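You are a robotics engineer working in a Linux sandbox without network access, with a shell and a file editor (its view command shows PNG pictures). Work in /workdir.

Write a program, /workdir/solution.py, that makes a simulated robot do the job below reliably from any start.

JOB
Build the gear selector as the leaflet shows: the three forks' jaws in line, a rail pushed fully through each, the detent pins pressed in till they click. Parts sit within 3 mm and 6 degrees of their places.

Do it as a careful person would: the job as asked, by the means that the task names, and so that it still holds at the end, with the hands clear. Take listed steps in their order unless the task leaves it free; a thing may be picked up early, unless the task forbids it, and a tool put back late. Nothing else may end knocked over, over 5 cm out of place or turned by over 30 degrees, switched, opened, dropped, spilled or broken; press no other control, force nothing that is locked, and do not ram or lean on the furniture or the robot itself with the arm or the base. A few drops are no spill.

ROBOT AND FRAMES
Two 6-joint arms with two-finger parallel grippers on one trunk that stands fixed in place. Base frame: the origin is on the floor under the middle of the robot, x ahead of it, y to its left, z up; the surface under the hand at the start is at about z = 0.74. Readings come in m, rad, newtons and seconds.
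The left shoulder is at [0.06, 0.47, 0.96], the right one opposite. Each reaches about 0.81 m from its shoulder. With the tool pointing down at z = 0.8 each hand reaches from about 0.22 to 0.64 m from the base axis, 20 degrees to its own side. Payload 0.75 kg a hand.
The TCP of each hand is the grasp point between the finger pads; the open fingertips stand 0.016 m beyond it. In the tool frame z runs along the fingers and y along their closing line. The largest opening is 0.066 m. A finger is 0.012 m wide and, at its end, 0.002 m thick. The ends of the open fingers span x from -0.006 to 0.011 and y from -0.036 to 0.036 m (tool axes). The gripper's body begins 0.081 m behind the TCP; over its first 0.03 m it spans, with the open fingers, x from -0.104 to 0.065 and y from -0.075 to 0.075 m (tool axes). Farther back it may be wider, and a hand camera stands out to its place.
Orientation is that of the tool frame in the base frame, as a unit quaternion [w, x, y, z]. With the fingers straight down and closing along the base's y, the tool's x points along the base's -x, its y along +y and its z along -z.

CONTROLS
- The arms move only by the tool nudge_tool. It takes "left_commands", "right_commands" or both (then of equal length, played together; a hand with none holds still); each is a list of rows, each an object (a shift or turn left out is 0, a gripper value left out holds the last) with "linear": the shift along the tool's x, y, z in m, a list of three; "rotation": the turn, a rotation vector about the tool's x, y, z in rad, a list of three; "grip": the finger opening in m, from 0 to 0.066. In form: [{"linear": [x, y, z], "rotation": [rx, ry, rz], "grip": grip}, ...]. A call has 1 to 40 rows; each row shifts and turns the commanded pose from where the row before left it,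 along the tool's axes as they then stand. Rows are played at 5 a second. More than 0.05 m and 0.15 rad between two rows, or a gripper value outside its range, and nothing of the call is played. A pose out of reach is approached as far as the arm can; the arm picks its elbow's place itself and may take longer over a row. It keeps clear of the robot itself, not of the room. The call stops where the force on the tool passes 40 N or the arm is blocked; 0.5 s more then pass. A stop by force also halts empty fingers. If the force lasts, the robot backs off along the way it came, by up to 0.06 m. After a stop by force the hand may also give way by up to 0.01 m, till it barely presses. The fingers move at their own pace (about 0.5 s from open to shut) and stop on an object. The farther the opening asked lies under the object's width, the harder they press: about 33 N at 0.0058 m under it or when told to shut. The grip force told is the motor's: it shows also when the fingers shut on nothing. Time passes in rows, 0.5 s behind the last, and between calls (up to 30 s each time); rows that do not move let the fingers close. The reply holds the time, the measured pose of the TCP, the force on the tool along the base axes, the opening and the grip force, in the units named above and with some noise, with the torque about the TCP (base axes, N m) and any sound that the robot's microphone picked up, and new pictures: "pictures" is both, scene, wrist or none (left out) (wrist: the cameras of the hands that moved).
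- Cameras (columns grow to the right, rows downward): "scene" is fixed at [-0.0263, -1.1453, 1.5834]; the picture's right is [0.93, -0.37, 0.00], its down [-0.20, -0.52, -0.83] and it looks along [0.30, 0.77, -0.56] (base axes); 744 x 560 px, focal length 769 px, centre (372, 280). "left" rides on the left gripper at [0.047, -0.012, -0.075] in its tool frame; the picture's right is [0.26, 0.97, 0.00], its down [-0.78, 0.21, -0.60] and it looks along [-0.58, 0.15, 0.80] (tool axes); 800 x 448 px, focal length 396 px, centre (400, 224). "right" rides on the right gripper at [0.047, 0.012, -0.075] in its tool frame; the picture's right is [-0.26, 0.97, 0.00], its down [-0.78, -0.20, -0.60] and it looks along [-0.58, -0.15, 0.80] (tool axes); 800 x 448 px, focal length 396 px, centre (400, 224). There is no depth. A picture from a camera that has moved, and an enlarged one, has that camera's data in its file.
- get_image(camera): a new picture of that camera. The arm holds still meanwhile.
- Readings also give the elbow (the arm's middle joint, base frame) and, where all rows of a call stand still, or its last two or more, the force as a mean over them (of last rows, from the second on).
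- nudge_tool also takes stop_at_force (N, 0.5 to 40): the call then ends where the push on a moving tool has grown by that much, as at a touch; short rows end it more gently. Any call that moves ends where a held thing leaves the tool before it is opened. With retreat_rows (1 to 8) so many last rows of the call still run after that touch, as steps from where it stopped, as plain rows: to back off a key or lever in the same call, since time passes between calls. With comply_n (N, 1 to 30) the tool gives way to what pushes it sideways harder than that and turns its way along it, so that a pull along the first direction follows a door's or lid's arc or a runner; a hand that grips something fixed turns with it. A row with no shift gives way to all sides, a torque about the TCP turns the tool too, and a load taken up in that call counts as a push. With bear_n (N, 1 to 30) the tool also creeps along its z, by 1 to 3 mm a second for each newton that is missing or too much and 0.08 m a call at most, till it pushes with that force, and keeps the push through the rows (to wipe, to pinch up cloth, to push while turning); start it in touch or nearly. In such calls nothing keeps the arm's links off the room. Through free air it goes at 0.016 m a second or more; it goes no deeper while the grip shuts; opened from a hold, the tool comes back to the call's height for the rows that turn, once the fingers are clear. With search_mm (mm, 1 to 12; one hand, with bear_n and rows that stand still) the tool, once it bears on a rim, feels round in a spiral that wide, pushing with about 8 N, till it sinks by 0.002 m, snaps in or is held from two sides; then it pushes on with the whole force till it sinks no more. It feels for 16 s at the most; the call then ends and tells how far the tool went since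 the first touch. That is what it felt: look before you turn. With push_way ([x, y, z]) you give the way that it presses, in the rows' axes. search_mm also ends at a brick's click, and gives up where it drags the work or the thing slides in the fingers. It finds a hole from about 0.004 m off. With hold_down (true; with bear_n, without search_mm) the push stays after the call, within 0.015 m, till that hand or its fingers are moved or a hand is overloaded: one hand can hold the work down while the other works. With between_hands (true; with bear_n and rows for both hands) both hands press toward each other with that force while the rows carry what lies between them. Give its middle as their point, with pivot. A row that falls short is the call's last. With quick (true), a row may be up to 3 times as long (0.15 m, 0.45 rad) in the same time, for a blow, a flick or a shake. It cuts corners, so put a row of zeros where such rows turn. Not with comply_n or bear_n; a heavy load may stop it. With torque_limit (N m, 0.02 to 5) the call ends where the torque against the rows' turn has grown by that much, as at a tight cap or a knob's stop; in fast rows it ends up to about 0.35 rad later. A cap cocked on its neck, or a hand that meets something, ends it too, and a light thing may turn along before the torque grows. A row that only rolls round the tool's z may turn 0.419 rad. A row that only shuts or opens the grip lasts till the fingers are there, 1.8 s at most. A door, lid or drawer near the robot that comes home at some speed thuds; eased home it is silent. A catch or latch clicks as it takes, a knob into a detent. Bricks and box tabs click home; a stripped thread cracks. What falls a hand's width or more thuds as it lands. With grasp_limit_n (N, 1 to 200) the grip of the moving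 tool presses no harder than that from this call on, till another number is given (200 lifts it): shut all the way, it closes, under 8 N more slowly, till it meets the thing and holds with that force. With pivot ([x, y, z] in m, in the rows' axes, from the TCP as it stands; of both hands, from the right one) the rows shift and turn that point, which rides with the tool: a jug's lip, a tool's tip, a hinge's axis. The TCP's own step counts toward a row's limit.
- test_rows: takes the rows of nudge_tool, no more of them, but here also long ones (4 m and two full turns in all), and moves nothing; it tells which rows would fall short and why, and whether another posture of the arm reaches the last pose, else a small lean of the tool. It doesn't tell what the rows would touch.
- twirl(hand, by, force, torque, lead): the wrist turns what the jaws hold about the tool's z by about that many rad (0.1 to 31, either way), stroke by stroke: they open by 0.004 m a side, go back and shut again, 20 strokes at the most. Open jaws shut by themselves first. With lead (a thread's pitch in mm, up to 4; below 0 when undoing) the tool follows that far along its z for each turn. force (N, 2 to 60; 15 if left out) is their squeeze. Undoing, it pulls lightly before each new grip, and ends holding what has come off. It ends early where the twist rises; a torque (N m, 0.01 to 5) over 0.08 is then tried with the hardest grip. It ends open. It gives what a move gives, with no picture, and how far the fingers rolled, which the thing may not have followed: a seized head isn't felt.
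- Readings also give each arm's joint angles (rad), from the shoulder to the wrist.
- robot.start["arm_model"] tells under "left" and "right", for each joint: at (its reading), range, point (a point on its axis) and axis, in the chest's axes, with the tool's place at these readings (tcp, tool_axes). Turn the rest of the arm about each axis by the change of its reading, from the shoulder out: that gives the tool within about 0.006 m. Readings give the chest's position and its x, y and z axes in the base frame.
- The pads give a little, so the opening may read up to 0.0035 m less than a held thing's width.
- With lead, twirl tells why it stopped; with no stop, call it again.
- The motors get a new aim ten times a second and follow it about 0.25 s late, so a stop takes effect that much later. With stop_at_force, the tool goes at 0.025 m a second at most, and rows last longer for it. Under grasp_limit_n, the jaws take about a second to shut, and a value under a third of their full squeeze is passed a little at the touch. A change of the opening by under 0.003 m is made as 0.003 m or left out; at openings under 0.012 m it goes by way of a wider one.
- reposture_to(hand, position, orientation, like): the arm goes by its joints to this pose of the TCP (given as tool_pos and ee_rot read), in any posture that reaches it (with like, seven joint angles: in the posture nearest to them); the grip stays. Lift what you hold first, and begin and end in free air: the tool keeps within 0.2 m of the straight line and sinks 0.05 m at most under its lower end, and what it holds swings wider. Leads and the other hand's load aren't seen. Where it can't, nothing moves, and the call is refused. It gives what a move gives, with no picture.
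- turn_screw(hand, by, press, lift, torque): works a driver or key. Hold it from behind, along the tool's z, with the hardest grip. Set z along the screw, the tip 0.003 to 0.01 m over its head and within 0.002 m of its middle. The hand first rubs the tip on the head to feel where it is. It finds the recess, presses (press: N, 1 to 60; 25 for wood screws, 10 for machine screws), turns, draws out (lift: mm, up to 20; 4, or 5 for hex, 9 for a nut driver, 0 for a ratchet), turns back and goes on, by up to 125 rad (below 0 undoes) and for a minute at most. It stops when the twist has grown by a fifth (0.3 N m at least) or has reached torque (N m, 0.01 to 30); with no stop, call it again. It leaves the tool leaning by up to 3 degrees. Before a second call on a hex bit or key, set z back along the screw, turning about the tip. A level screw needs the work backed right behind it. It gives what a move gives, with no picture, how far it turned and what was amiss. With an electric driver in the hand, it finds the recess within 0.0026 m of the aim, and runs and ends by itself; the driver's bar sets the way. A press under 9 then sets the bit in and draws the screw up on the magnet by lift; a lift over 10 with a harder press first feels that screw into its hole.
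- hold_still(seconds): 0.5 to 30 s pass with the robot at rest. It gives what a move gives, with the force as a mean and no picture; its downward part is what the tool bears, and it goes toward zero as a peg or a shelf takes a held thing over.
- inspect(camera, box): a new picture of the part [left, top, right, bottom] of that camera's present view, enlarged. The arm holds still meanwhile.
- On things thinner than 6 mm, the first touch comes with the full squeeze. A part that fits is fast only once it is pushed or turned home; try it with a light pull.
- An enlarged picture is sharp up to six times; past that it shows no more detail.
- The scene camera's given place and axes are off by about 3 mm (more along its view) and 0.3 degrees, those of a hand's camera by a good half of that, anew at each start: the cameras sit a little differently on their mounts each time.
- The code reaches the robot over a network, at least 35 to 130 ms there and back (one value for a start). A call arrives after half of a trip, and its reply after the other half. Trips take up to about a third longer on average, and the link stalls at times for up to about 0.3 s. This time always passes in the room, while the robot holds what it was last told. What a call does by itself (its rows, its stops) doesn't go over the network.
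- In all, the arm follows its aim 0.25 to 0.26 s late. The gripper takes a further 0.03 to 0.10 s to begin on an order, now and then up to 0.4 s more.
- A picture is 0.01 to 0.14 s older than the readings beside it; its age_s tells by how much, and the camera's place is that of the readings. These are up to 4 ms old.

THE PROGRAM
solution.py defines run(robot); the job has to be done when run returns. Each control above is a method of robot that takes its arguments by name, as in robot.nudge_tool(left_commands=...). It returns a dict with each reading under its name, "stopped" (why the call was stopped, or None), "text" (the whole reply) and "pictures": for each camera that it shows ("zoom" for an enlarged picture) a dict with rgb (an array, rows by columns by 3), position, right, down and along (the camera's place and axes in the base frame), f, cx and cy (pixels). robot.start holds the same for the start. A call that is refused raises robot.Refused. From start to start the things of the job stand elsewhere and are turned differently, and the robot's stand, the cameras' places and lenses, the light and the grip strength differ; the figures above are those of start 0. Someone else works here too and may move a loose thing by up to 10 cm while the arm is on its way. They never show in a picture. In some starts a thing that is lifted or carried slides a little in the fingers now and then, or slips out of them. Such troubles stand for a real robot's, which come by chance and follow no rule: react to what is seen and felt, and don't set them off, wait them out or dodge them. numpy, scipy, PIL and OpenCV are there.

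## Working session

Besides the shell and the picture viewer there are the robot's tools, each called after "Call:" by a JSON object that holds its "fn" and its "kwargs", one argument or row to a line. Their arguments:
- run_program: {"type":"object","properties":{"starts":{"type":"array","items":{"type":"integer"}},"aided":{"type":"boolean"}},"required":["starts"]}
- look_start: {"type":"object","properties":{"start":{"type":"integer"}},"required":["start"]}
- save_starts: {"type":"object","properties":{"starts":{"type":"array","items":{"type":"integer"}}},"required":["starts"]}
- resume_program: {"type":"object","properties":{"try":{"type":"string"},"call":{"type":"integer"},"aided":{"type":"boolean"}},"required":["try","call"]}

Start 0 reads:
t: 0.0
left_tool_pos: [0.2871, 0.0404, 1.0465]
left_ee_rot: [-0.003, 0.001, 1.0, 0.006]
left_ft_force: [0.0, 0.2, -0.3]
left_torque: [-0.02, -0.01, -0.02]
left_opening: 0.066
left_gripper_force: 0.0
left_joint angles: [1.084, 0.487, 0.0, 0.922, 0.002, 1.749, 1.082]
left_elbow: [0.1499, 0.3002, 1.197]
right_tool_pos: [0.3301, -0.2573, 1.0847]
right_ee_rot: [-0.004, 0.0, 1.0, -0.004]
right_ft_force: [1.2, 0.4, 0.5]
right_torque: [0.03, 0.01, -0.01]
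right_opening: 0.066
right_gripper_force: 0.0
right_joint angles: [0.667, -0.042, 0.0, 1.539, 0.0, 1.656, 0.665]
right_elbow: [0.0969, -0.4409, 1.2619]
chest position: [0.0001, -0.0, 0.9599]
chest axes: [[1.0, 0.0004, 0.0], [-0.0004, 1.0, 0.0], [0.0, 0.0, 1.0]]
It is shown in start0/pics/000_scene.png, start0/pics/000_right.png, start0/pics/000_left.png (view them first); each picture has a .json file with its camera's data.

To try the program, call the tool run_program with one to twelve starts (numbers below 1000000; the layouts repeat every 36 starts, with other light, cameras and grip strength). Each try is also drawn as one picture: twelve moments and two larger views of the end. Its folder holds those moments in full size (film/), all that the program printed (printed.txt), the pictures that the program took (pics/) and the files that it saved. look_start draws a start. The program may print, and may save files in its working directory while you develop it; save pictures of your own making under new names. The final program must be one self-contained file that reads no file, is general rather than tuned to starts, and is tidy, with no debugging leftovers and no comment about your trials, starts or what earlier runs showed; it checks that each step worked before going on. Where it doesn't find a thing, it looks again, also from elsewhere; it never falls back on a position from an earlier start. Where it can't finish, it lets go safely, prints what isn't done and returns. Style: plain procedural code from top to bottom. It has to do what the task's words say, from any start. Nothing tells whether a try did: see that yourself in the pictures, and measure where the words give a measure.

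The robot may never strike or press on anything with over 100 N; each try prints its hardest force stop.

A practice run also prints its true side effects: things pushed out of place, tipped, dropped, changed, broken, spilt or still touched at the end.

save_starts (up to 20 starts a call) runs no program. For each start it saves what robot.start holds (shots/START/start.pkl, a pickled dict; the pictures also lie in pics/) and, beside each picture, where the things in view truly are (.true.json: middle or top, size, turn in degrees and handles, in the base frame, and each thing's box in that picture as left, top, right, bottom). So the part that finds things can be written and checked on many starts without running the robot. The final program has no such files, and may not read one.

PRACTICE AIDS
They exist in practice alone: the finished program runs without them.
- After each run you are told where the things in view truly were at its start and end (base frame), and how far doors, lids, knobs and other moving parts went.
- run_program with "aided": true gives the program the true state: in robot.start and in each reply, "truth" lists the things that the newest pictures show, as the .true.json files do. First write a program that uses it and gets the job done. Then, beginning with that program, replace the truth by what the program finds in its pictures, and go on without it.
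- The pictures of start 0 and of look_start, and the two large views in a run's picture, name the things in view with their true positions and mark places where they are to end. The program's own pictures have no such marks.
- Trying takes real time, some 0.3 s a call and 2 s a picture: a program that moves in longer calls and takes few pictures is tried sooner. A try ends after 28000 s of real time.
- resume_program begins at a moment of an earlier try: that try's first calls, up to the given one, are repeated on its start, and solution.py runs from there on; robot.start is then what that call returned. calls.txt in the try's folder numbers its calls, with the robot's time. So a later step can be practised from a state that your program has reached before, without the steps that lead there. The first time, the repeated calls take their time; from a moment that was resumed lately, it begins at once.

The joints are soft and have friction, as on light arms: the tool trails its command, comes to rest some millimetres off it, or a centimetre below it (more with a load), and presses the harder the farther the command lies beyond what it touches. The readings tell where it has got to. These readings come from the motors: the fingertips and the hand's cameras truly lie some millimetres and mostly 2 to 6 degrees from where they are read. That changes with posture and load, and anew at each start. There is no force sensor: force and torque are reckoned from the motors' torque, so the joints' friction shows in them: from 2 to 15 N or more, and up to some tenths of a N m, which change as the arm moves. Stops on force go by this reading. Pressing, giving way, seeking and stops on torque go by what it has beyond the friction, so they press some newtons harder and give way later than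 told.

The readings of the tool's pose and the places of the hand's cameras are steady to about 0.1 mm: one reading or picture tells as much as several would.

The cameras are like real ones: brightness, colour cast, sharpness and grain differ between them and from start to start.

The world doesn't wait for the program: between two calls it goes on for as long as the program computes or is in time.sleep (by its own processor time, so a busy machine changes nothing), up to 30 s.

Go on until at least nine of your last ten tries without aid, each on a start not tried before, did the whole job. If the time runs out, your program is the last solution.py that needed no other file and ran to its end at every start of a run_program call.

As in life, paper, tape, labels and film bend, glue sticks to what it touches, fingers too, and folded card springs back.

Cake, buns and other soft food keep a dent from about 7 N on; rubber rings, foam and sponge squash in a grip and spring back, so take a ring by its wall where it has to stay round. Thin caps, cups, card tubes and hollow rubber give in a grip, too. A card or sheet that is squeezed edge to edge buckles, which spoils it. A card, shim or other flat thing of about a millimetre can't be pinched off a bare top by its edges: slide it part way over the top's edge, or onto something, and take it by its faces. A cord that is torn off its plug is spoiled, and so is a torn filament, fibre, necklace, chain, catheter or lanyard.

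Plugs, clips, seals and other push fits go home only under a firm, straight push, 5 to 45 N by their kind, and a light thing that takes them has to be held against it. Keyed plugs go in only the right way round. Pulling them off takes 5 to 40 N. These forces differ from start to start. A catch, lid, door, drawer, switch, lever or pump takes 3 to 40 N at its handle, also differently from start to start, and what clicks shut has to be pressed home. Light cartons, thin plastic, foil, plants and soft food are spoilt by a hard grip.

```bash
cd /workdir; ls -laR . | head -50; cat start0/pics/*.json; nproc; free -g; python3 --version
```

```text
.:
total 16
drwxr-xr-x  4 agent agent 4096 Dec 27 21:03 .
drwxr-xr-x 22 root  root  4096 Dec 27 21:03 ..
drwxr-xr-x  2 agent agent 4096 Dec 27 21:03 pics
drwxr-xr-x  3 agent agent 4096 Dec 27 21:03 start0

./pics:
total 8
drwxr-xr-x 2 agent agent 4096 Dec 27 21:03 .
drwxr-xr-x 4 agent agent 4096 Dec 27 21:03 ..

./start0:
total 12
drwxr-xr-x 3 agent agent 4096 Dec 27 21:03 .
drwxr-xr-x 4 agent agent 4096 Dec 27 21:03 ..
drwxr-xr-x 2 agent agent 4096 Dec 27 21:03 pics

./start0/pics:
total 1484
drwxr-xr-x 2 agent agent   4096 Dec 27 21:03 .
drwxr-xr-x 3 agent agent   4096 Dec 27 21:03 ..
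-rw-r--r-- 1 agent agent    195 Jan  1  1970 000_left.json
-rw-r--r-- 1 agent agent 421266 Jan  1  1970 000_left.png
-rw-r--r-- 1 agent agent    200 Jan  1  1970 000_right.json
-rw-r--r-- 1 agent agent 508210 Jan  1  1970 000_right.png
-rw-r--r-- 1 agent agent    199 Jan  1  1970 000_scene.json
-rw-r--r-- 1 agent agent 561808 Jan  1  1970 000_scene.png
{"position": [0.2407, 0.027, 1.1226], "right": [-0.2535, 0.9673, 0.0123], "down": [0.7804, 0.1969, 0.5935], "along": [0.5716, 0.16, -0.8048], "f": 395.6, "cx": 400.0, "cy": 224.0, "age_s": 0.025}{"position": [0.2839, -0.2448, 1.1609], "right": [0.2568, 0.9665, -0.0104], "down": [0.7803, -0.201, 0.5921], "along": [0.5702, -0.1601, -0.8058], "f": 395.6, "cx": 400.0, "cy": 224.0, "age_s": 0.023}{"position": [-0.0263, -1.1453, 1.5834], "right": [0.9307, -0.3657, 0.0], "down": [-0.2032, -0.517, -0.8315], "along": [0.3041, 0.7739, -0.5555], "f": 769.3, "cx": 372.0, "cy": 280.0, "age_s": 0.046}2
               total        used        free      shared  buff/cache   available
Mem:               3           0           3           0           0           3
Swap:              0           0           0
Python 3.13.15
```

View /workdir/start0/pics/000_scene.png

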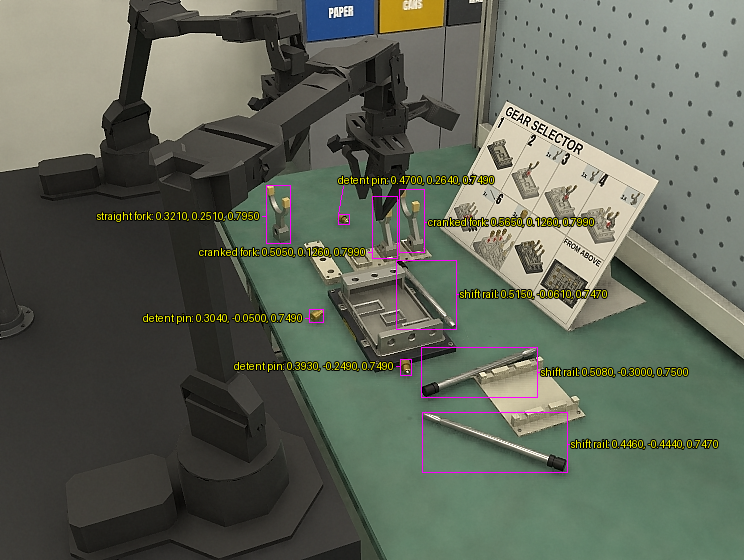

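View /workdir/start0/pics/000_right.png

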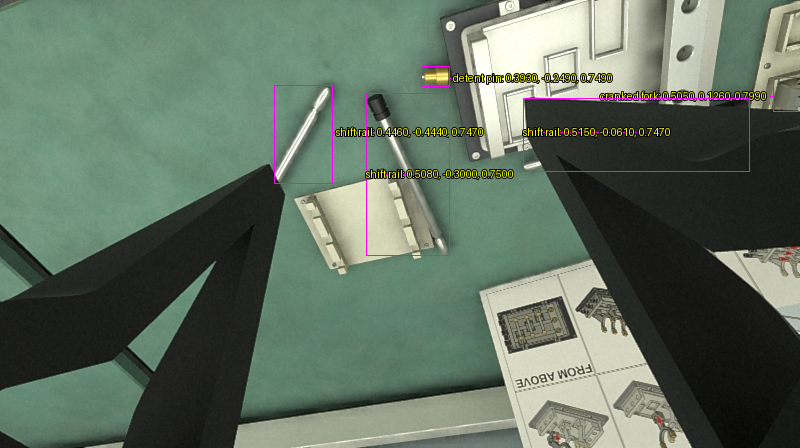

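View /workdir/start0/pics/000_left.png

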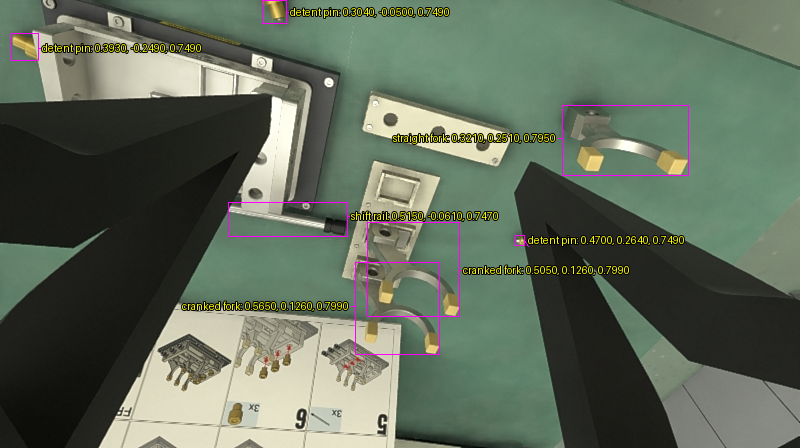

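Call:
{"fn": "save_starts", "kwargs": {
  "starts": [0,1,2,3,4,5,6,7,8,9,10,11,12,13,14,15,16,17,18,19]
}}

```text
shots/0: start.pkl, pics/000_scene.true.json, pics/000_right.true.json, pics/000_left.true.json
shots/1: start.pkl, pics/000_scene.true.json, pics/000_right.true.json, pics/000_left.true.json
shots/2: start.pkl, pics/000_scene.true.json, pics/000_right.true.json, pics/000_left.true.json
shots/3: start.pkl, pics/000_scene.true.json, pics/000_right.true.json, pics/000_left.true.json
shots/4: start.pkl, pics/000_scene.true.json, pics/000_right.true.json, pics/000_left.true.json
shots/5: start.pkl, pics/000_scene.true.json, pics/000_right.true.json, pics/000_left.true.json
shots/6: start.pkl, pics/000_scene.true.json, pics/000_right.true.json, pics/000_left.true.json
shots/7: start.pkl, pics/000_scene.true.json, pics/000_right.true.json, pics/000_left.true.json
shots/8: start.pkl, pics/000_scene.true.json, pics/000_right.true.json, pics/000_left.true.json
shots/9: start.pkl, pics/000_scene.true.json, pics/000_right.true.json, pics/000_left.true.json
shots/10: start.pkl, pics/000_scene.true.json, pics/000_right.true.json, pics/000_left.true.json
shots/11: start.pkl, pics/000_scene.true.json, pics/000_right.true.json, pics/000_left.true.json
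shots/12: start.pkl, pics/000_scene.true.json, pics/000_right.true.json, pics/000_left.true.json
shots/13: start.pkl, pics/000_scene.true.json, pics/000_right.true.json, pics/000_left.true.json
shots/14: start.pkl, pics/000_scene.true.json, pics/000_right.true.json, pics/000_left.true.json
shots/15: start.pkl, pics/000_scene.true.json, pics/000_right.true.json, pics/000_left.true.json
shots/16: start.pkl, pics/000_scene.true.json, pics/000_right.true.json, pics/000_left.true.json
shots/17: start.pkl, pics/000_scene.true.json, pics/000_right.true.json, pics/000_left.true.json
shots/18: start.pkl, pics/000_scene.true.json, pics/000_right.true.json, pics/000_left.true.json
shots/19: start.pkl, pics/000_scene.true.json, pics/000_right.true.json, pics/000_left.true.json
```

Call:
{"fn": "look_start", "kwargs": {
  "start": 1
}}

```text
t: 0.0
left_tool_pos: [0.348, 0.2745, 1.0335]
left_ee_rot: [-0.004, 0.0, 1.0, 0.003]
left_ft_force: [0.3, 0.0, 0.0]
left_torque: [0.01, -0.01, 0.02]
left_opening: 0.0659
left_gripper_force: 0.0
left_joint angles: [0.597, -0.028, 0.0, 1.693, 0.0, 1.485, 0.595]
left_elbow: [0.102, 0.4408, 1.262]
right_tool_pos: [0.2889, -0.0244, 1.0601]
right_ee_rot: [-0.004, -0.001, 1.0, -0.007]
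right_ft_force: [0.1, 0.0, -0.3]
right_torque: [0.01, -0.03, 0.0]
right_opening: 0.0659
right_gripper_force: 0.0
right_joint angles: [1.096, 0.585, 0.0, 0.707, 0.0, 1.866, 1.094]
right_elbow: [0.159, -0.278, 1.1772]
chest position: [0.0001, 0.0002, 0.9602]
chest axes: [[1.0, 0.0, 0.0], [0.0, 1.0, 0.0], [0.0, 0.0, 1.0]]
pictures: runs/002_start1/pics/000_scene.png, runs/002_start1/pics/000_right.png, runs/002_start1/pics/000_left.png
```

```bash
cd /workdir; ls -R shots/0 runs; cat shots/0/pics/000_scene.true.json; python3 -c "
import pickle
s=pickle.load(open('shots/0/start.pkl','rb'))
for k,v in s.items():
    if k!='pictures': print(k, ':', v)
print({k:{a:(b if a!='rgb' else b.shape) for a,b in v.items()} for k,v in s['pictures'].items()})
"
```

```text
runs:
002_start1

runs/002_start1:
pics

runs/002_start1/pics:
000_left.json
000_left.png
000_right.json
000_right.png
000_scene.json
000_scene.png

shots/0:
pics
start.pkl

shots/0/pics:
000_left.json
000_left.png
000_left.true.json
000_right.json
000_right.png
000_right.true.json
000_scene.json
000_scene.png
000_scene.true.json
{"time_s": 0.0, "things": [{"name": "cranked fork", "centre": [0.505, 0.126, 0.799], "size": [0.024, 0.093, 0.11], "yaw": 0.0, "tilt": 0, "foot_top_z": [0.744, 0.854], "box": [372, 196, 397, 258]}, {"name": "straight fork", "centre": [0.321, 0.251, 0.795], "size": [0.024, 0.078, 0.11], "yaw": -167.0, "tilt": 0, "foot_top_z": [0.74, 0.85], "box": [266, 185, 290, 243]}, {"name": "cranked fork", "centre": [0.565, 0.126, 0.799], "size": [0.024, 0.093, 0.11], "yaw": 0.0, "tilt": 0, "foot_top_z": [0.744, 0.854], "box": [399, 189, 424, 252]}, {"name": "shift rail", "centre": [0.515, -0.061, 0.747], "size": [0.225, 0.018, 0.018], "yaw": 93.0, "tilt": 1, "foot_top_z": [0.737, 0.758], "box": [396, 260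, 456, 329]}, {"name": "shift rail", "centre": [0.446, -0.444, 0.747], "size": [0.225, 0.018, 0.018], "yaw": -50.0, "tilt": 135, "foot_top_z": [0.733, 0.762], "box": [422, 412, 567, 472]}, {"name": "shift rail", "centre": [0.508, -0.3, 0.75], "size": [0.225, 0.018, 0.018], "yaw": -173.0, "tilt": 0, "foot_top_z": [0.741, 0.759], "box": [421, 347, 537, 397]}, {"name": "detent pin", "centre": [0.304, -0.05, 0.749], "size": [0.018, 0.018, 0.028], "yaw": 27.0, "tilt": 90, "foot_top_z": [0.74, 0.758], "box": [309, 309, 323, 322]}, {"name": "detent pin", "centre": [0.47, 0.264, 0.749], "size": [0.018, 0.018, 0.028], "yaw": -72.0, "tilt": 90, "foot_top_z": [0.74, 0.758], "box": [338, 214, 349, 224]}, {"name": "detent pin", "centre": [0.393, -0.249, 0.749], "size": [0.018, 0.018, 0.028], "yaw": -13.0, "tilt": 90, "foot_top_z": [0.738, 0.759], "box": [400, 359, 411, 375]}]}stopped : None
text : t: 0.0
left_tool_pos: [0.2871, 0.0404, 1.0465]
left_ee_rot: [-0.003, 0.001, 1.0, 0.006]
left_ft_force: [0.0, 0.2, -0.3]
left_torque: [-0.02, -0.01, -0.02]
left_opening: 0.066
left_gripper_force: 0.0
left_joint angles: [1.084, 0.487, 0.0, 0.922, 0.002, 1.749, 1.082]
left_elbow: [0.1499, 0.3002, 1.197]
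right_tool_pos: [0.3301, -0.2573, 1.0847]
right_ee_rot: [-0.004, 0.0, 1.0, -0.004]
right_ft_force: [1.2, 0.4, 0.5]
right_torque: [0.03, 0.01, -0.01]
right_opening: 0.066
right_gripper_force: 0.0
right_joint angles: [0.667, -0.042, 0.0, 1.539, 0.0, 1.656, 0.665]
right_elbow: [0.0969, -0.4409, 1.2619]
chest position: [0.0001, -0.0, 0.9599]
chest axes: [[1.0, 0.0004, 0.0], [-0.0004, 1.0, 0.0], [0.0, 0.0, 1.0]]
t : 0.0
left_tool_pos : [0.2871, 0.0404, 1.0465]
left_ee_rot : [-0.003, 0.001, 1.0, 0.006]
left_ft_force : [0.0, 0.2, -0.3]
left_torque : [-0.02, -0.01, -0.02]
left_opening : 0.066
left_gripper_force : 0.0
left_joint angles : [1.084, 0.487, 0.0, 0.922, 0.002, 1.749, 1.082]
left_elbow : [0.1499, 0.3002, 1.197]
right_tool_pos : [0.3301, -0.2573, 1.0847]
right_ee_rot : [-0.004, 0.0, 1.0, -0.004]
right_ft_force : [1.2, 0.4, 0.5]
right_torque : [0.03, 0.01, -0.01]
right_opening : 0.066
right_gripper_force : 0.0
right_joint angles : [0.667, -0.042, 0.0, 1.539, 0.0, 1.656, 0.665]
right_elbow : [0.0969, -0.4409, 1.2619]
chest position : [0.0001, -0.0, 0.9599]
chest axes : [[1.0, 0.0004, 0.0], [-0.0004, 1.0, 0.0], [0.0, 0.0, 1.0]]
arm_model : {'left': {'at': [1.08402, 0.4866, 0.0, 0.92084, 0.00192, 1.74865, 1.08158], 'range': [[-3.05433, 3.05433], [-1.81514, 1.22173], [0.0, 0.0], [0.03491, 3.10669], [-3.05433, 3.05433], [-1.8326, 2.19911], [-3.05433, 3.05433]], 'point': [[0.06, 0.47, -0.0481], [0.06, 0.47, 0.0], [0.06, 0.47, 0.0], [0.1503, 0.2995, 0.2373], [0.2426, 0.1251, 0.2699], [0.2887, 0.0379, 0.2861], [0.2879, 0.0392, 0.1814]], 'axis': [[0.0, 0.0, -1.0], [0.8838, 0.4678, 0.0], [0.0, 0.0, 0.0], [0.8838, 0.4678, 0.0], [-0.4616, 0.872, -0.1626], [0.8839, 0.4676, -0.0018], [0.0084, -0.012, 0.9999]], 'slides': [False, False, False, False, False, False, False], 'tcp': [0.2871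, 0.0403, 0.0864], 'tool_axes': [[-1.0, 0.0018, 0.0076], [0.0019, 0.9999, 0.012], [-0.0076, 0.012, -0.9999]]}, 'right': {'at': [0.66654, -0.04224, 0.0, 1.53886, 0.00035, 1.65719, 0.66567], 'range': [[-3.05433, 3.05433], [-1.81514, 1.22173], [0.0, 0.0], [0.03491, 3.10669], [-3.05433, 3.05433], [-1.8326, 2.19911], [-3.05433, 3.05433]], 'point': [[0.06, -0.47, -0.048], [0.06, -0.47, 0.0], [0.06, -0.47, 0.0], [0.0968, -0.441, 0.3022], [0.2536, -0.3177, 0.3171], [0.332, -0.2561, 0.3245], [0.3309, -0.2568, 0.2198]], 'axis': [[0.0, 0.0, 1.0], [-0.6183, 0.786, 0.0], [0.0, 0.0, 0.0], [-0.6183, 0.786, 0.0], [0.7838, 0.6166, 0.0742], [-0.6183, 0.786, 0.0004], [-0.0097, -0.0072, -0.9999]], 'slides': [False, False, False, False, False, False, False], 'tcp': [0.3301, -0.2575, 0.1248], 'tool_axes': [[-1.0, -0.0001, 0.0089], [-0.0001, 1.0, -0.0072], [-0.0089, -0.0072, -0.9999]]}}
{'scene': {'position': array([-0.0263, -1.1453,  1.5834]), 'right': array([ 0.9307, -0.3657,  0.    ]), 'down': array([-0.2032, -0.517 , -0.8315]), 'along': array([ 0.3041,  0.7739, -0.5555]), 'f': 769.3, 'cx': 372.0, 'cy': 280.0, 'age_s': 0.046, 'rgb': (560, 744, 3)}, 'right': {'position': array([ 0.2839, -0.2448,  1.1609]), 'right': array([ 0.2568,  0.9665, -0.0104]), 'down': array([ 0.7803, -0.201 ,  0.5921]), 'along': array([ 0.5702, -0.1601, -0.8058]), 'f': 395.6, 'cx': 400.0, 'cy': 224.0, 'age_s': 0.023, 'rgb': (448, 800, 3)}, 'left': {'position': array([0.2407, 0.027 , 1.1226]), 'right': array([-0.2535,  0.9673,  0.0123]), 'down': array([0.7804, 0.1969, 0.5935]), 'along': array([ 0.5716,  0.16  , -0.8048]), 'f': 395.6, 'cx': 400.0, 'cy': 224.0, 'age_s': 0.025, 'rgb': (448, 800, 3)}}
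```

View /workdir/runs/002_start1/pics/000_scene.png

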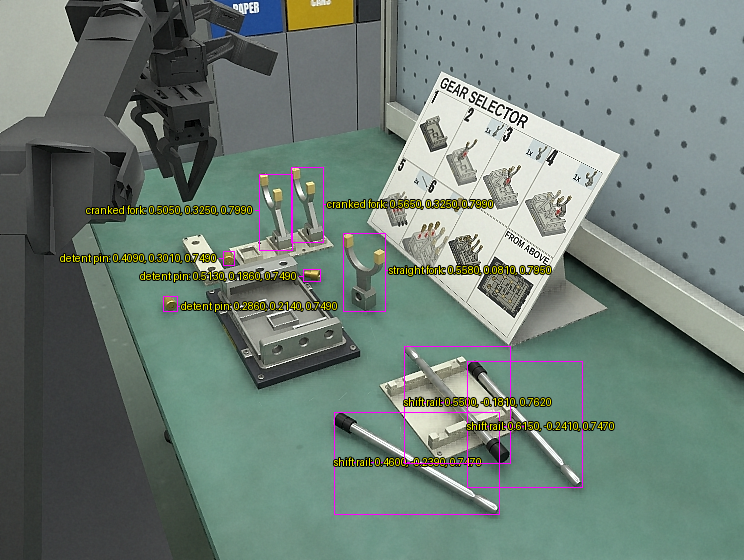

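Call:
{"fn": "save_starts", "kwargs": {
  "starts": [20,21,22,23,24,25,26,27,28,29,30,31,32,33,34,35]
}}

```text
shots/20: start.pkl, pics/000_scene.true.json, pics/000_right.true.json, pics/000_left.true.json
shots/21: start.pkl, pics/000_scene.true.json, pics/000_right.true.json, pics/000_left.true.json
shots/22: start.pkl, pics/000_scene.true.json, pics/000_right.true.json, pics/000_left.true.json
shots/23: start.pkl, pics/000_scene.true.json, pics/000_right.true.json, pics/000_left.true.json
shots/24: start.pkl, pics/000_scene.true.json, pics/000_right.true.json, pics/000_left.true.json
shots/25: start.pkl, pics/000_scene.true.json, pics/000_right.true.json, pics/000_left.true.json
shots/26: start.pkl, pics/000_scene.true.json, pics/000_right.true.json, pics/000_left.true.json
shots/27: start.pkl, pics/000_scene.true.json, pics/000_right.true.json, pics/000_left.true.json
shots/28: start.pkl, pics/000_scene.true.json, pics/000_right.true.json, pics/000_left.true.json
shots/29: start.pkl, pics/000_scene.true.json, pics/000_right.true.json, pics/000_left.true.json
shots/30: start.pkl, pics/000_scene.true.json, pics/000_right.true.json, pics/000_left.true.json
shots/31: start.pkl, pics/000_scene.true.json, pics/000_right.true.json, pics/000_left.true.json
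shots/32: start.pkl, pics/000_scene.true.json, pics/000_right.true.json, pics/000_left.true.json
shots/33: start.pkl, pics/000_scene.true.json, pics/000_right.true.json, pics/000_left.true.json
shots/34: start.pkl, pics/000_scene.true.json, pics/000_right.true.json, pics/000_left.true.json
shots/35: start.pkl, pics/000_scene.true.json, pics/000_right.true.json, pics/000_left.true.json
```

```bash
cd /workdir; mkdir -p tmp; cat > tmp/mont.py <<'E'
import pickle, numpy as np, json
from PIL import Image, ImageDraw
for g in range(4):
    M=Image.new('RGB',(744*3,560*3))
    for i in range(9):
        s=g*9+i
        d=pickle.load(open(f'shots/{s}/start.pkl','rb'))
        im=Image.fromarray(d['pictures']['scene']['rgb'])
        ImageDraw.Draw(im).text((5,5),str(s),fill=(255,0,0),font_size=30)
        M.paste(im,(744*(i%3),560*(i//3)))
    M.save(f'tmp/m{g}.png')
for s in range(36):
    d=pickle.load(open(f'shots/{s}/start.pkl','rb'))
    th={}
    for c in ['scene','left','right']:
        for t in json.load(open(f'shots/{s}/pics/000_{c}.true.json'))['things']:
            th[(t['name'],tuple(t['centre']))]=t
    print('start',s,'L',d['left_tool_pos'],'R',d['right_tool_pos'],'cam',d['pictures']['scene']['position'],d['pictures']['scene']['f'],d['pictures']['left']['f'],d['pictures']['right']['f'])
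    print('   ',' | '.join(f"{k[0][:2]+k[0].split()[1][0]} {t['centre'][0]:.3f} {t['centre'][1]:.3f} {t['centre'][2]:.3f} y{t['yaw']:.0f} t{t['tilt']}" for k,t in sorted(th.items())))
E
python3 tmp/mont.py
```

```text
start 0 L [0.2871, 0.0404, 1.0465] R [0.3301, -0.2573, 1.0847] cam [-0.0263 -1.1453  1.5834] 769.3 395.6 395.6
    crf 0.505 0.126 0.799 y0 t0 | crf 0.565 0.126 0.799 y0 t0 | dep 0.304 -0.050 0.749 y27 t90 | dep 0.393 -0.249 0.749 y-13 t90 | dep 0.470 0.264 0.749 y-72 t90 | shr 0.446 -0.444 0.747 y-50 t135 | shr 0.508 -0.300 0.750 y-173 t0 | shr 0.515 -0.061 0.747 y93 t1 | stf 0.321 0.251 0.795 y-167 t0
start 1 L [0.348, 0.2745, 1.0335] R [0.2889, -0.0244, 1.0601] cam [ 0.1596 -0.7278  1.3742] 706.2 395.6 395.6
    crf 0.505 0.325 0.799 y0 t0 | crf 0.565 0.325 0.799 y0 t0 | dep 0.286 0.214 0.749 y96 t90 | dep 0.409 0.301 0.749 y78 t90 | dep 0.513 0.186 0.749 y140 t90 | shr 0.460 -0.239 0.747 y115 t1 | shr 0.550 -0.181 0.762 y-90 t0 | shr 0.615 -0.241 0.747 y88 t1 | stf 0.558 0.081 0.795 y-163 t0
start 2 L [0.3033, 0.1829, 1.0794] R [0.3454, -0.0787, 1.0381] cam [0.4529 0.7547 1.3986] 654.0 395.6 395.6
    crf 0.555 0.175 0.799 y0 t0 | crf 0.615 0.175 0.799 y0 t0 | dep 0.317 0.019 0.749 y90 t90 | dep 0.340 0.076 0.749 y105 t90 | dep 0.413 0.321 0.749 y-153 t90 | shr 0.554 -0.199 0.747 y-172 t90 | shr 0.558 -0.331 0.762 y-90 t0 | shr 0.642 -0.331 0.762 y-90 t0 | stf 0.374 -0.104 0.795 y-35 t0
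start 3 L [0.3211, 0.1504, 1.0445] R [0.3257, -0.1401, 1.0292] cam [ 0.1969 -0.9471  1.8071] 769.3 395.6 395.6
    crf 0.555 0.175 0.799 y0 t0 | crf 0.615 0.175 0.799 y0 t0 | dep 0.336 -0.038 0.749 y-87 t90 | dep 0.370 0.017 0.749 y107 t90 | dep 0.566 0.275 0.749 y73 t90 | shr 0.455 -0.294 0.747 y52 t1 | shr 0.558 -0.331 0.762 y-90 t0 | shr 0.642 -0.332 0.762 y89 t0 | stf 0.579 -0.082 0.795 y178 t0
start 4 L [0.3227, 0.1466, 1.0469] R [0.343, -0.0882, 1.0348] cam [0.1837 0.6704 1.3506] 711.6 395.6 395.6
    crf 0.505 0.176 0.799 y0 t0 | crf 0.565 0.176 0.799 y0 t0 | dep 0.277 0.236 0.749 y-44 t90 | dep 0.305 0.135 0.749 y137 t90 | dep 0.652 0.190 0.749 y-91 t90 | shr 0.404 -0.327 0.747 y-113 t1 | shr 0.538 -0.146 0.749 y-95 t2 | shr 0.604 -0.049 0.747 y-82 t1 | stf 0.422 0.275 0.795 y-45 t0
start 5 L [0.4441, 0.3493, 1.0131] R [0.3435, -0.0853, 0.9949] cam [-0.3428  0.6233  1.7829] 769.3 395.6 395.6Traceback (most recent call last):
  File "/workdir/tmp/mont.py", line 19, in <module>
    print('   ',' | '.join(f"{k[0][:2]+k[0].split()[1][0]} {t['centre'][0]:.3f} {t['centre'][1]:.3f} {t['centre'][2]:.3f} y{t['yaw']:.0f} t{t['tilt']}" for k,t in sorted(th.items())))
                ~~~~~~~~~~^^^^^^^^^^^^^^^^^^^^^^^^^^^^^^^^^^^^^^^^^^^^^^^^^^^^^^^^^^^^^^^^^^^^^^^^^^^^^^^^^^^^^^^^^^^^^^^^^^^^^^^^^^^^^^^^^^^^^^^^^^^^^^^^^^^^^^^^^^^^^^^^^^^^^^^^^^^^
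  File "/workdir/tmp/mont.py", line 19, in <genexpr>
    print('   ',' | '.join(f"{k[0][:2]+k[0].split()[1][0]} {t['centre'][0]:.3f} {t['centre'][1]:.3f} {t['centre'][2]:.3f} y{t['yaw']:.0f} t{t['tilt']}" for k,t in sorted(th.items())))
                                       ~~~~~~~~~~~~^^^
IndexError: list index out of range
```

View /workdir/tmp/m0.png

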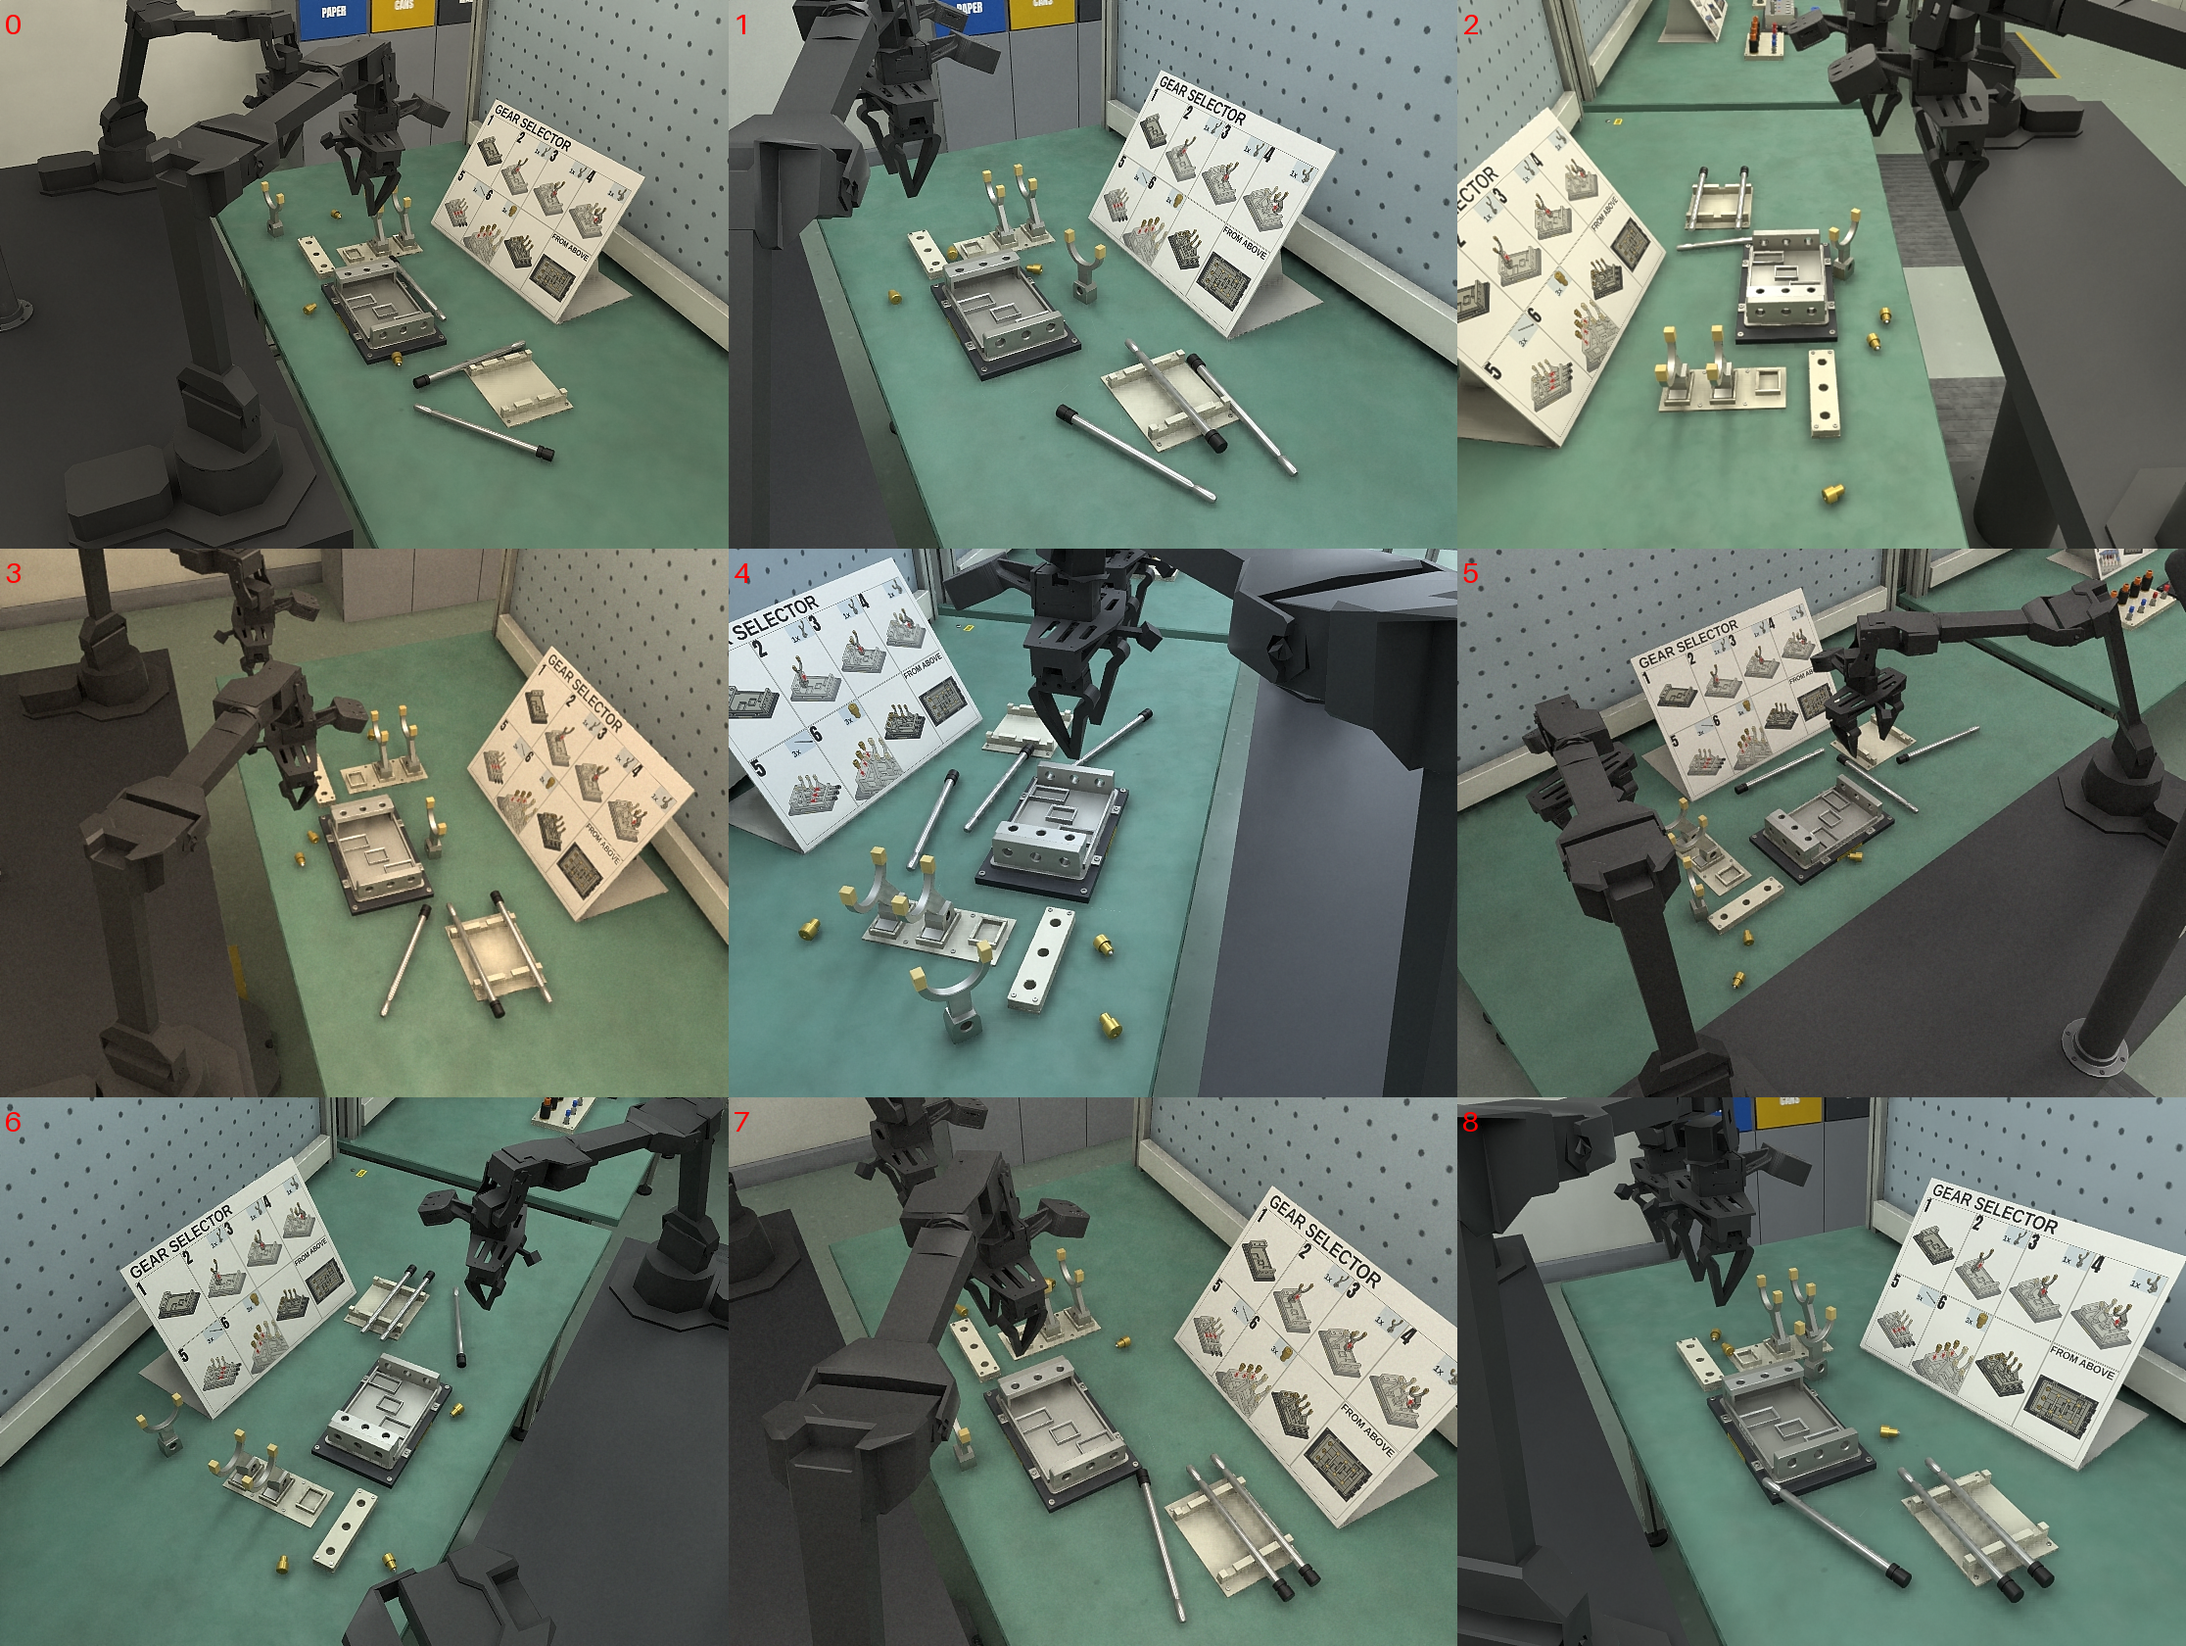

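```bash
cd /workdir; cat > tmp/lst.py <<'E'
import pickle, numpy as np, json
for s in range(36):
    d=pickle.load(open(f'shots/{s}/start.pkl','rb'))
    th={}
    for c in ['scene','left','right']:
        for t in json.load(open(f'shots/{s}/pics/000_{c}.true.json'))['things']:
            th[(t['name'],tuple(t['centre']))]=t
    print(s,'cam',np.round(d['pictures']['scene']['position'],2),'|',' '.join(f"{k[0][:3]}({t['centre'][0]*1000:.0f},{t['centre'][1]*1000:.0f},{t['centre'][2]*1000-700:.0f},y{t['yaw']:.0f},t{t['tilt']})" for k,t in sorted(th.items())))
E
python3 tmp/lst.py
```

```text
0 cam [-0.03 -1.15  1.58] | cra(505,126,99,y0,t0) cra(565,126,99,y0,t0) det(304,-50,49,y27,t90) det(393,-249,49,y-13,t90) det(470,264,49,y-72,t90) shi(446,-444,47,y-50,t135) shi(508,-300,50,y-173,t0) shi(515,-61,47,y93,t1) str(321,251,95,y-167,t0)
1 cam [ 0.16 -0.73  1.37] | cra(505,325,99,y0,t0) cra(565,325,99,y0,t0) det(286,214,49,y96,t90) det(409,301,49,y78,t90) det(513,186,49,y140,t90) shi(460,-239,47,y115,t1) shi(550,-181,62,y-90,t0) shi(615,-241,47,y88,t1) str(558,81,95,y-163,t0)
2 cam [0.45 0.75 1.4 ] | cra(555,175,99,y0,t0) cra(615,175,99,y0,t0) det(317,19,49,y90,t90) det(340,76,49,y105,t90) det(413,321,49,y-153,t90) shi(554,-199,47,y-172,t90) shi(558,-331,62,y-90,t0) shi(642,-331,62,y-90,t0) str(374,-104,95,y-35,t0)
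3 cam [ 0.2  -0.95  1.81] | cra(555,175,99,y0,t0) cra(615,175,99,y0,t0) det(336,-38,49,y-87,t90) det(370,17,49,y107,t90) det(566,275,49,y73,t90) shi(455,-294,47,y52,t1) shi(558,-331,62,y-90,t0) shi(642,-332,62,y89,t0) str(579,-82,95,y178,t0)
4 cam [0.18 0.67 1.35] | cra(505,176,99,y0,t0) cra(565,176,99,y0,t0) det(277,236,49,y-44,t90) det(305,135,49,y137,t90) det(652,190,49,y-91,t90) shi(404,-327,47,y-113,t1) shi(538,-146,49,y-95,t2) shi(604,-49,47,y-82,t1) str(422,275,95,y-45,t0)
5 cam [-0.34  0.62  1.78] | cra(505,175,99,y0,t0) cra(565,175,99,y0,t0) det(254,273,49,y118,t90) det(314,206,49,y-28,t90) det(326,-56,49,y43,t90) lea(750,-128,173,y-90,t0) shi(445,-232,47,y1,t1) shi(447,-426,48,y80,t148) shi(609,-113,47,y86,t1) str(413,235,95,y73,t0)
6 cam [0.05 0.75 1.76] | cra(505,226,99,y0,t0) cra(565,226,99,y0,t0) det(282,236,49,y143,t90) det(316,-83,48,y171,t75) det(424,311,49,y-65,t90) shi(402,-292,47,y117,t1) shi(508,-280,62,y-90,t0) shi(550,-280,62,y-90,t0) str(710,216,95,y162,t0)
7 cam [ 0.16 -0.65  1.56] | cra(505,175,99,y0,t0) cra(565,175,99,y0,t0) det(385,272,49,y105,t90) det(559,269,49,y118,t90) det(600,58,49,y-175,t90) shi(456,-293,47,y72,t67) shi(550,-331,62,y-90,t0) shi(592,-331,62,y-90,t0) str(274,-42,95,y179,t0)
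8 cam [ 0.11 -0.81  1.35] | cra(505,125,99,y0,t0) cra(565,125,99,y0,t0) det(422,187,49,y-119,t90) det(423,133,53,y95,t90) det(548,-182,49,y-37,t90) shi(385,-309,54,y-70,t3) shi(508,-381,62,y-90,t0) shi(550,-381,62,y-90,t0) str(527,7,95,y107,t0)
9 cam [-0.04  1.13  2.07] | cra(505,225,99,y0,t0) cra(565,225,99,y0,t0) det(487,122,49,y-171,t90) det(666,173,49,y-167,t90) shi(451,-258,47,y-96,t1) shi(508,-281,62,y-90,t0) shi(592,-281,62,y-90,t0) str(381,382,95,y-29,t0)
10 cam [0.06 0.76 1.83] | cra(455,125,99,y0,t0) cra(515,125,99,y0,t0) det(278,197,49,y-153,t90) det(468,-98,49,y154,t90) det(571,-91,49,y84,t90) lea(739,-107,173,y-102,t0) shi(363,-358,47,y97,t1) shi(416,-349,47,y-87,t1) shi(567,-358,47,y93,t1) str(349,204,69,y-161,t76)
11 cam [-0.03  0.67  1.77] | cra(505,125,99,y0,t0) cra(565,125,99,y0,t0) det(300,136,49,y30,t90) det(327,227,49,y24,t90) det(631,84,49,y-94,t90) shi(388,-295,47,y133,t23) shi(550,-381,62,y-90,t0) shi(592,-381,62,y-90,t0) str(531,-103,95,y-62,t0)
12 cam [-0.09  1.33  1.85] | cra(505,275,99,y0,t0) cra(565,275,99,y0,t0) det(323,154,49,y-120,t90) det(409,186,49,y122,t90) det(435,390,49,y-165,t90) lea(735,132,173,y-98,t0) shi(320,-93,47,y-79,t90) shi(550,-231,62,y-90,t0) shi(592,-231,62,y-90,t0) str(538,72,95,y40,t0)
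13 cam [-0.43  0.57  1.52] | cra(455,76,99,y0,t0) cra(515,76,99,y0,t0) det(359,193,49,y29,t90) det(378,239,49,y38,t90) det(401,6,49,y-72,t90) shi(410,-423,47,y-89,t1) shi(458,-430,62,y-90,t0) shi(530,-236,47,y104,t1) str(355,103,95,y-90,t0)
14 cam [ 0.21 -0.85  1.49] | cra(505,76,99,y0,t0) cra(565,76,99,y0,t0) det(327,-217,49,y-24,t90) det(553,-13,49,y-36,t90) det(610,161,49,y149,t90) shi(431,-276,58,y-1,t0) shi(440,-368,50,y-34,t2) shi(592,-430,62,y-90,t0) str(560,-174,95,y10,t0)
15 cam [-0.07  1.01  1.52] | cra(505,275,99,y0,t0) cra(565,275,99,y0,t0) det(331,384,49,y-103,t90) det(395,347,49,y-90,t90) det(423,198,49,y166,t90) shi(413,-171,47,y-157,t1) shi(550,-231,62,y-90,t0) shi(579,57,47,y75,t1) str(544,383,95,y-3,t0)
16 cam [-0.07  0.6   1.93] | cra(505,125,99,y0,t0) cra(565,125,99,y0,t0) det(297,56,49,y-137,t90) det(564,-101,49,y92,t90) det(585,204,49,y-69,t90) shi(366,-246,56,y135,t8) shi(591,-249,57,y91,t4) shi(680,-438,47,y-156,t1) str(454,253,95,y-4,t0)
17 cam [ 0.2  -0.61  1.57] | cra(555,175,99,y0,t0) cra(615,175,99,y0,t0) det(364,-155,49,y113,t90) det(557,76,49,y-107,t90) det(576,-165,49,y153,t90) shi(499,-364,47,y89,t1) shi(558,-331,62,y-90,t0) shi(642,-331,62,y-90,t0) str(360,129,95,y-12,t0)
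18 cam [0.2  0.49 1.44] | cra(455,125,99,y0,t0) cra(515,125,99,y0,t0) det(280,-88,49,y-1,t90) det(498,31,49,y-107,t90) det(569,-21,49,y-25,t90) shi(375,-433,47,y141,t1) shi(500,-381,62,y-90,t0) shi(514,-152,47,y123,t1) str(490,-15,95,y-108,t0)
19 cam [-0.24  0.7   2.27] | cra(505,126,99,y0,t0) cra(565,126,99,y0,t0) det(269,56,49,y-65,t90) det(415,220,49,y-15,t90) det(474,201,49,y168,t90) shi(439,-373,47,y116,t1) shi(550,-380,62,y-90,t0) shi(592,-380,62,y-90,t0) str(486,297,95,y-95,t0)
20 cam [-0.14 -0.65  1.88] | cra(455,276,99,y0,t0) cra(515,276,99,y0,t0) det(268,-37,49,y74,t90) det(470,-31,49,y-26,t90) det(531,72,49,y-164,t90) lea(743,36,173,y-92,t0) shi(374,-292,47,y106,t1) shi(500,-230,62,y-90,t0) shi(542,-230,62,y-90,t0) str(280,181,95,y-31,t0)
21 cam [-0.06 -0.86  1.42] | cra(405,75,99,y0,t0) cra(465,75,99,y0,t0) det(290,-299,49,y137,t90) det(395,205,49,y101,t90) det(431,-46,49,y52,t90) lea(658,-267,173,y-91,t0) shi(365,-500,50,y-114,t23) shi(450,-431,62,y-90,t0) shi(492,-431,62,y-90,t0) str(434,-128,95,y-42,t0)
22 cam [ 0.33 -0.68  1.51] | cra(505,226,99,y0,t0) cra(565,226,99,y0,t0) det(282,254,49,y-19,t90) det(303,319,49,y-77,t90) det(500,319,49,y-173,t90) shi(395,-261,47,y120,t1) shi(550,-280,62,y-90,t0) shi(628,-238,47,y-89,t1) str(550,-87,95,y-6,t0)
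23 cam [0.26 0.67 1.56] | cra(505,225,99,y0,t0) cra(565,225,99,y0,t0) det(283,65,49,y51,t90) det(302,146,49,y-132,t90) det(648,223,49,y121,t90) shi(380,-227,47,y43,t1) shi(521,-11,47,y81,t1) shi(605,-302,50,y180,t2) str(414,331,95,y118,t0)
24 cam [-0.01  0.94  1.57] | cra(505,225,99,y0,t0) cra(565,225,99,y0,t0) det(293,2,49,y90,t90) det(376,133,49,y177,t90) det(532,69,49,y-46,t90) shi(440,-358,47,y71,t1) shi(508,-281,62,y-90,t0) shi(550,-281,62,y-90,t0) str(439,311,95,y11,t0)
25 cam [ 0.19 -0.66  1.48] | cra(505,225,99,y0,t0) cra(565,225,99,y0,t0) det(281,-22,49,y-139,t90) det(302,75,49,y40,t90) det(560,307,49,y-148,t90) shi(394,-266,47,y-53,t1) shi(550,-281,62,y-90,t0) shi(592,-281,62,y-90,t0) str(700,213,95,y78,t0)
26 cam [-0.29  0.7   2.22] | cra(505,175,99,y0,t0) cra(565,175,99,y0,t0) det(364,77,49,y0,t90) det(393,-192,49,y169,t90) det(431,233,49,y22,t90) lea(736,-114,173,y-89,t0) shi(471,-401,47,y-68,t1) shi(550,-331,62,y-90,t0) shi(559,-48,47,y-67,t1) str(527,280,95,y140,t0)
27 cam [ 0.2  -0.74  1.35] | cra(455,276,99,y0,t0) cra(515,276,99,y0,t0) det(484,83,49,y54,t90) det(554,163,49,y-101,t90) det(563,23,49,y35,t90) shi(360,-254,47,y52,t1) shi(500,-230,62,y-90,t0) shi(542,-230,62,y-90,t0) str(471,-25,95,y-116,t0)
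28 cam [-0.38  0.67  2.23] | cra(505,225,99,y0,t0) cra(565,225,99,y0,t0) det(268,39,49,y-129,t90) det(435,281,49,y-94,t90) det(537,322,49,y-95,t90) shi(456,-362,47,y-65,t1) shi(550,-281,62,y-90,t0) shi(686,-295,50,y179,t2) str(570,56,95,y-73,t0)
29 cam [ 0.04 -0.89  1.37] | cra(505,75,99,y0,t0) cra(565,75,99,y0,t0) det(297,-178,49,y132,t90) det(341,115,49,y55,t90) det(586,-198,49,y173,t90) lea(727,-236,173,y-92,t0) shi(403,-384,53,y68,t4) shi(508,-431,62,y-90,t0) shi(550,-431,62,y-90,t0) str(699,57,95,y-10,t0)
30 cam [ 0.02 -0.53  1.61] | cra(505,225,99,y0,t0) cra(565,225,99,y0,t0) det(307,184,49,y-136,t90) det(384,354,49,y69,t90) det(586,65,49,y167,t90) shi(412,-253,47,y104,t1) shi(545,-9,47,y90,t1) shi(550,-304,62,y-90,t0) str(621,-28,95,y-4,t0)
31 cam [ 0.12 -0.8   1.38] | cra(505,126,99,y0,t0) cra(565,126,99,y0,t0) det(365,242,49,y131,t90) det(453,132,53,y-117,t90) det(566,-9,49,y21,t90) shi(418,-390,47,y-51,t1) shi(550,-380,62,y-90,t0) shi(554,-151,47,y66,t1) str(690,133,95,y147,t0)
32 cam [-0.29  0.7   2.28] | cra(455,225,99,y0,t0) cra(515,225,99,y0,t0) det(412,124,49,y7,t90) det(498,-40,49,y37,t90) det(590,162,49,y-37,t90) shi(370,-283,47,y-111,t1) shi(458,-281,62,y-90,t0) shi(500,-281,62,y-90,t0) str(405,351,95,y-167,t0)
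33 cam [-0.07  0.55  1.92] | cra(505,125,99,y0,t0) cra(565,125,99,y0,t0) det(311,134,49,y120,t90) det(316,-36,49,y-20,t90) det(491,223,49,y137,t90) lea(738,-76,173,y-93,t0) shi(371,-325,47,y43,t1) shi(557,-143,47,y79,t1) shi(592,-381,62,y-90,t0) str(535,13,95,y104,t0)
34 cam [-0.12 -0.52  1.62] | cra(455,275,99,y0,t0) cra(515,275,99,y0,t0) det(269,206,49,y-43,t90) det(323,382,49,y96,t90) det(581,120,49,y-45,t90) lea(730,43,173,y-93,t0) shi(383,-283,47,y-103,t1) shi(458,-231,62,y-90,t0) shi(567,-340,47,y78,t1) str(490,79,95,y122,t0)
35 cam [-0.08  0.39  1.53] | cra(505,225,99,y0,t0) cra(565,225,99,y0,t0) det(279,83,49,y6,t90) det(435,312,49,y-147,t90) det(620,142,49,y21,t90) shi(398,-158,47,y-17,t1) shi(426,-270,49,y170,t0) shi(579,-41,47,y95,t1) str(319,202,95,y127,t0)
```

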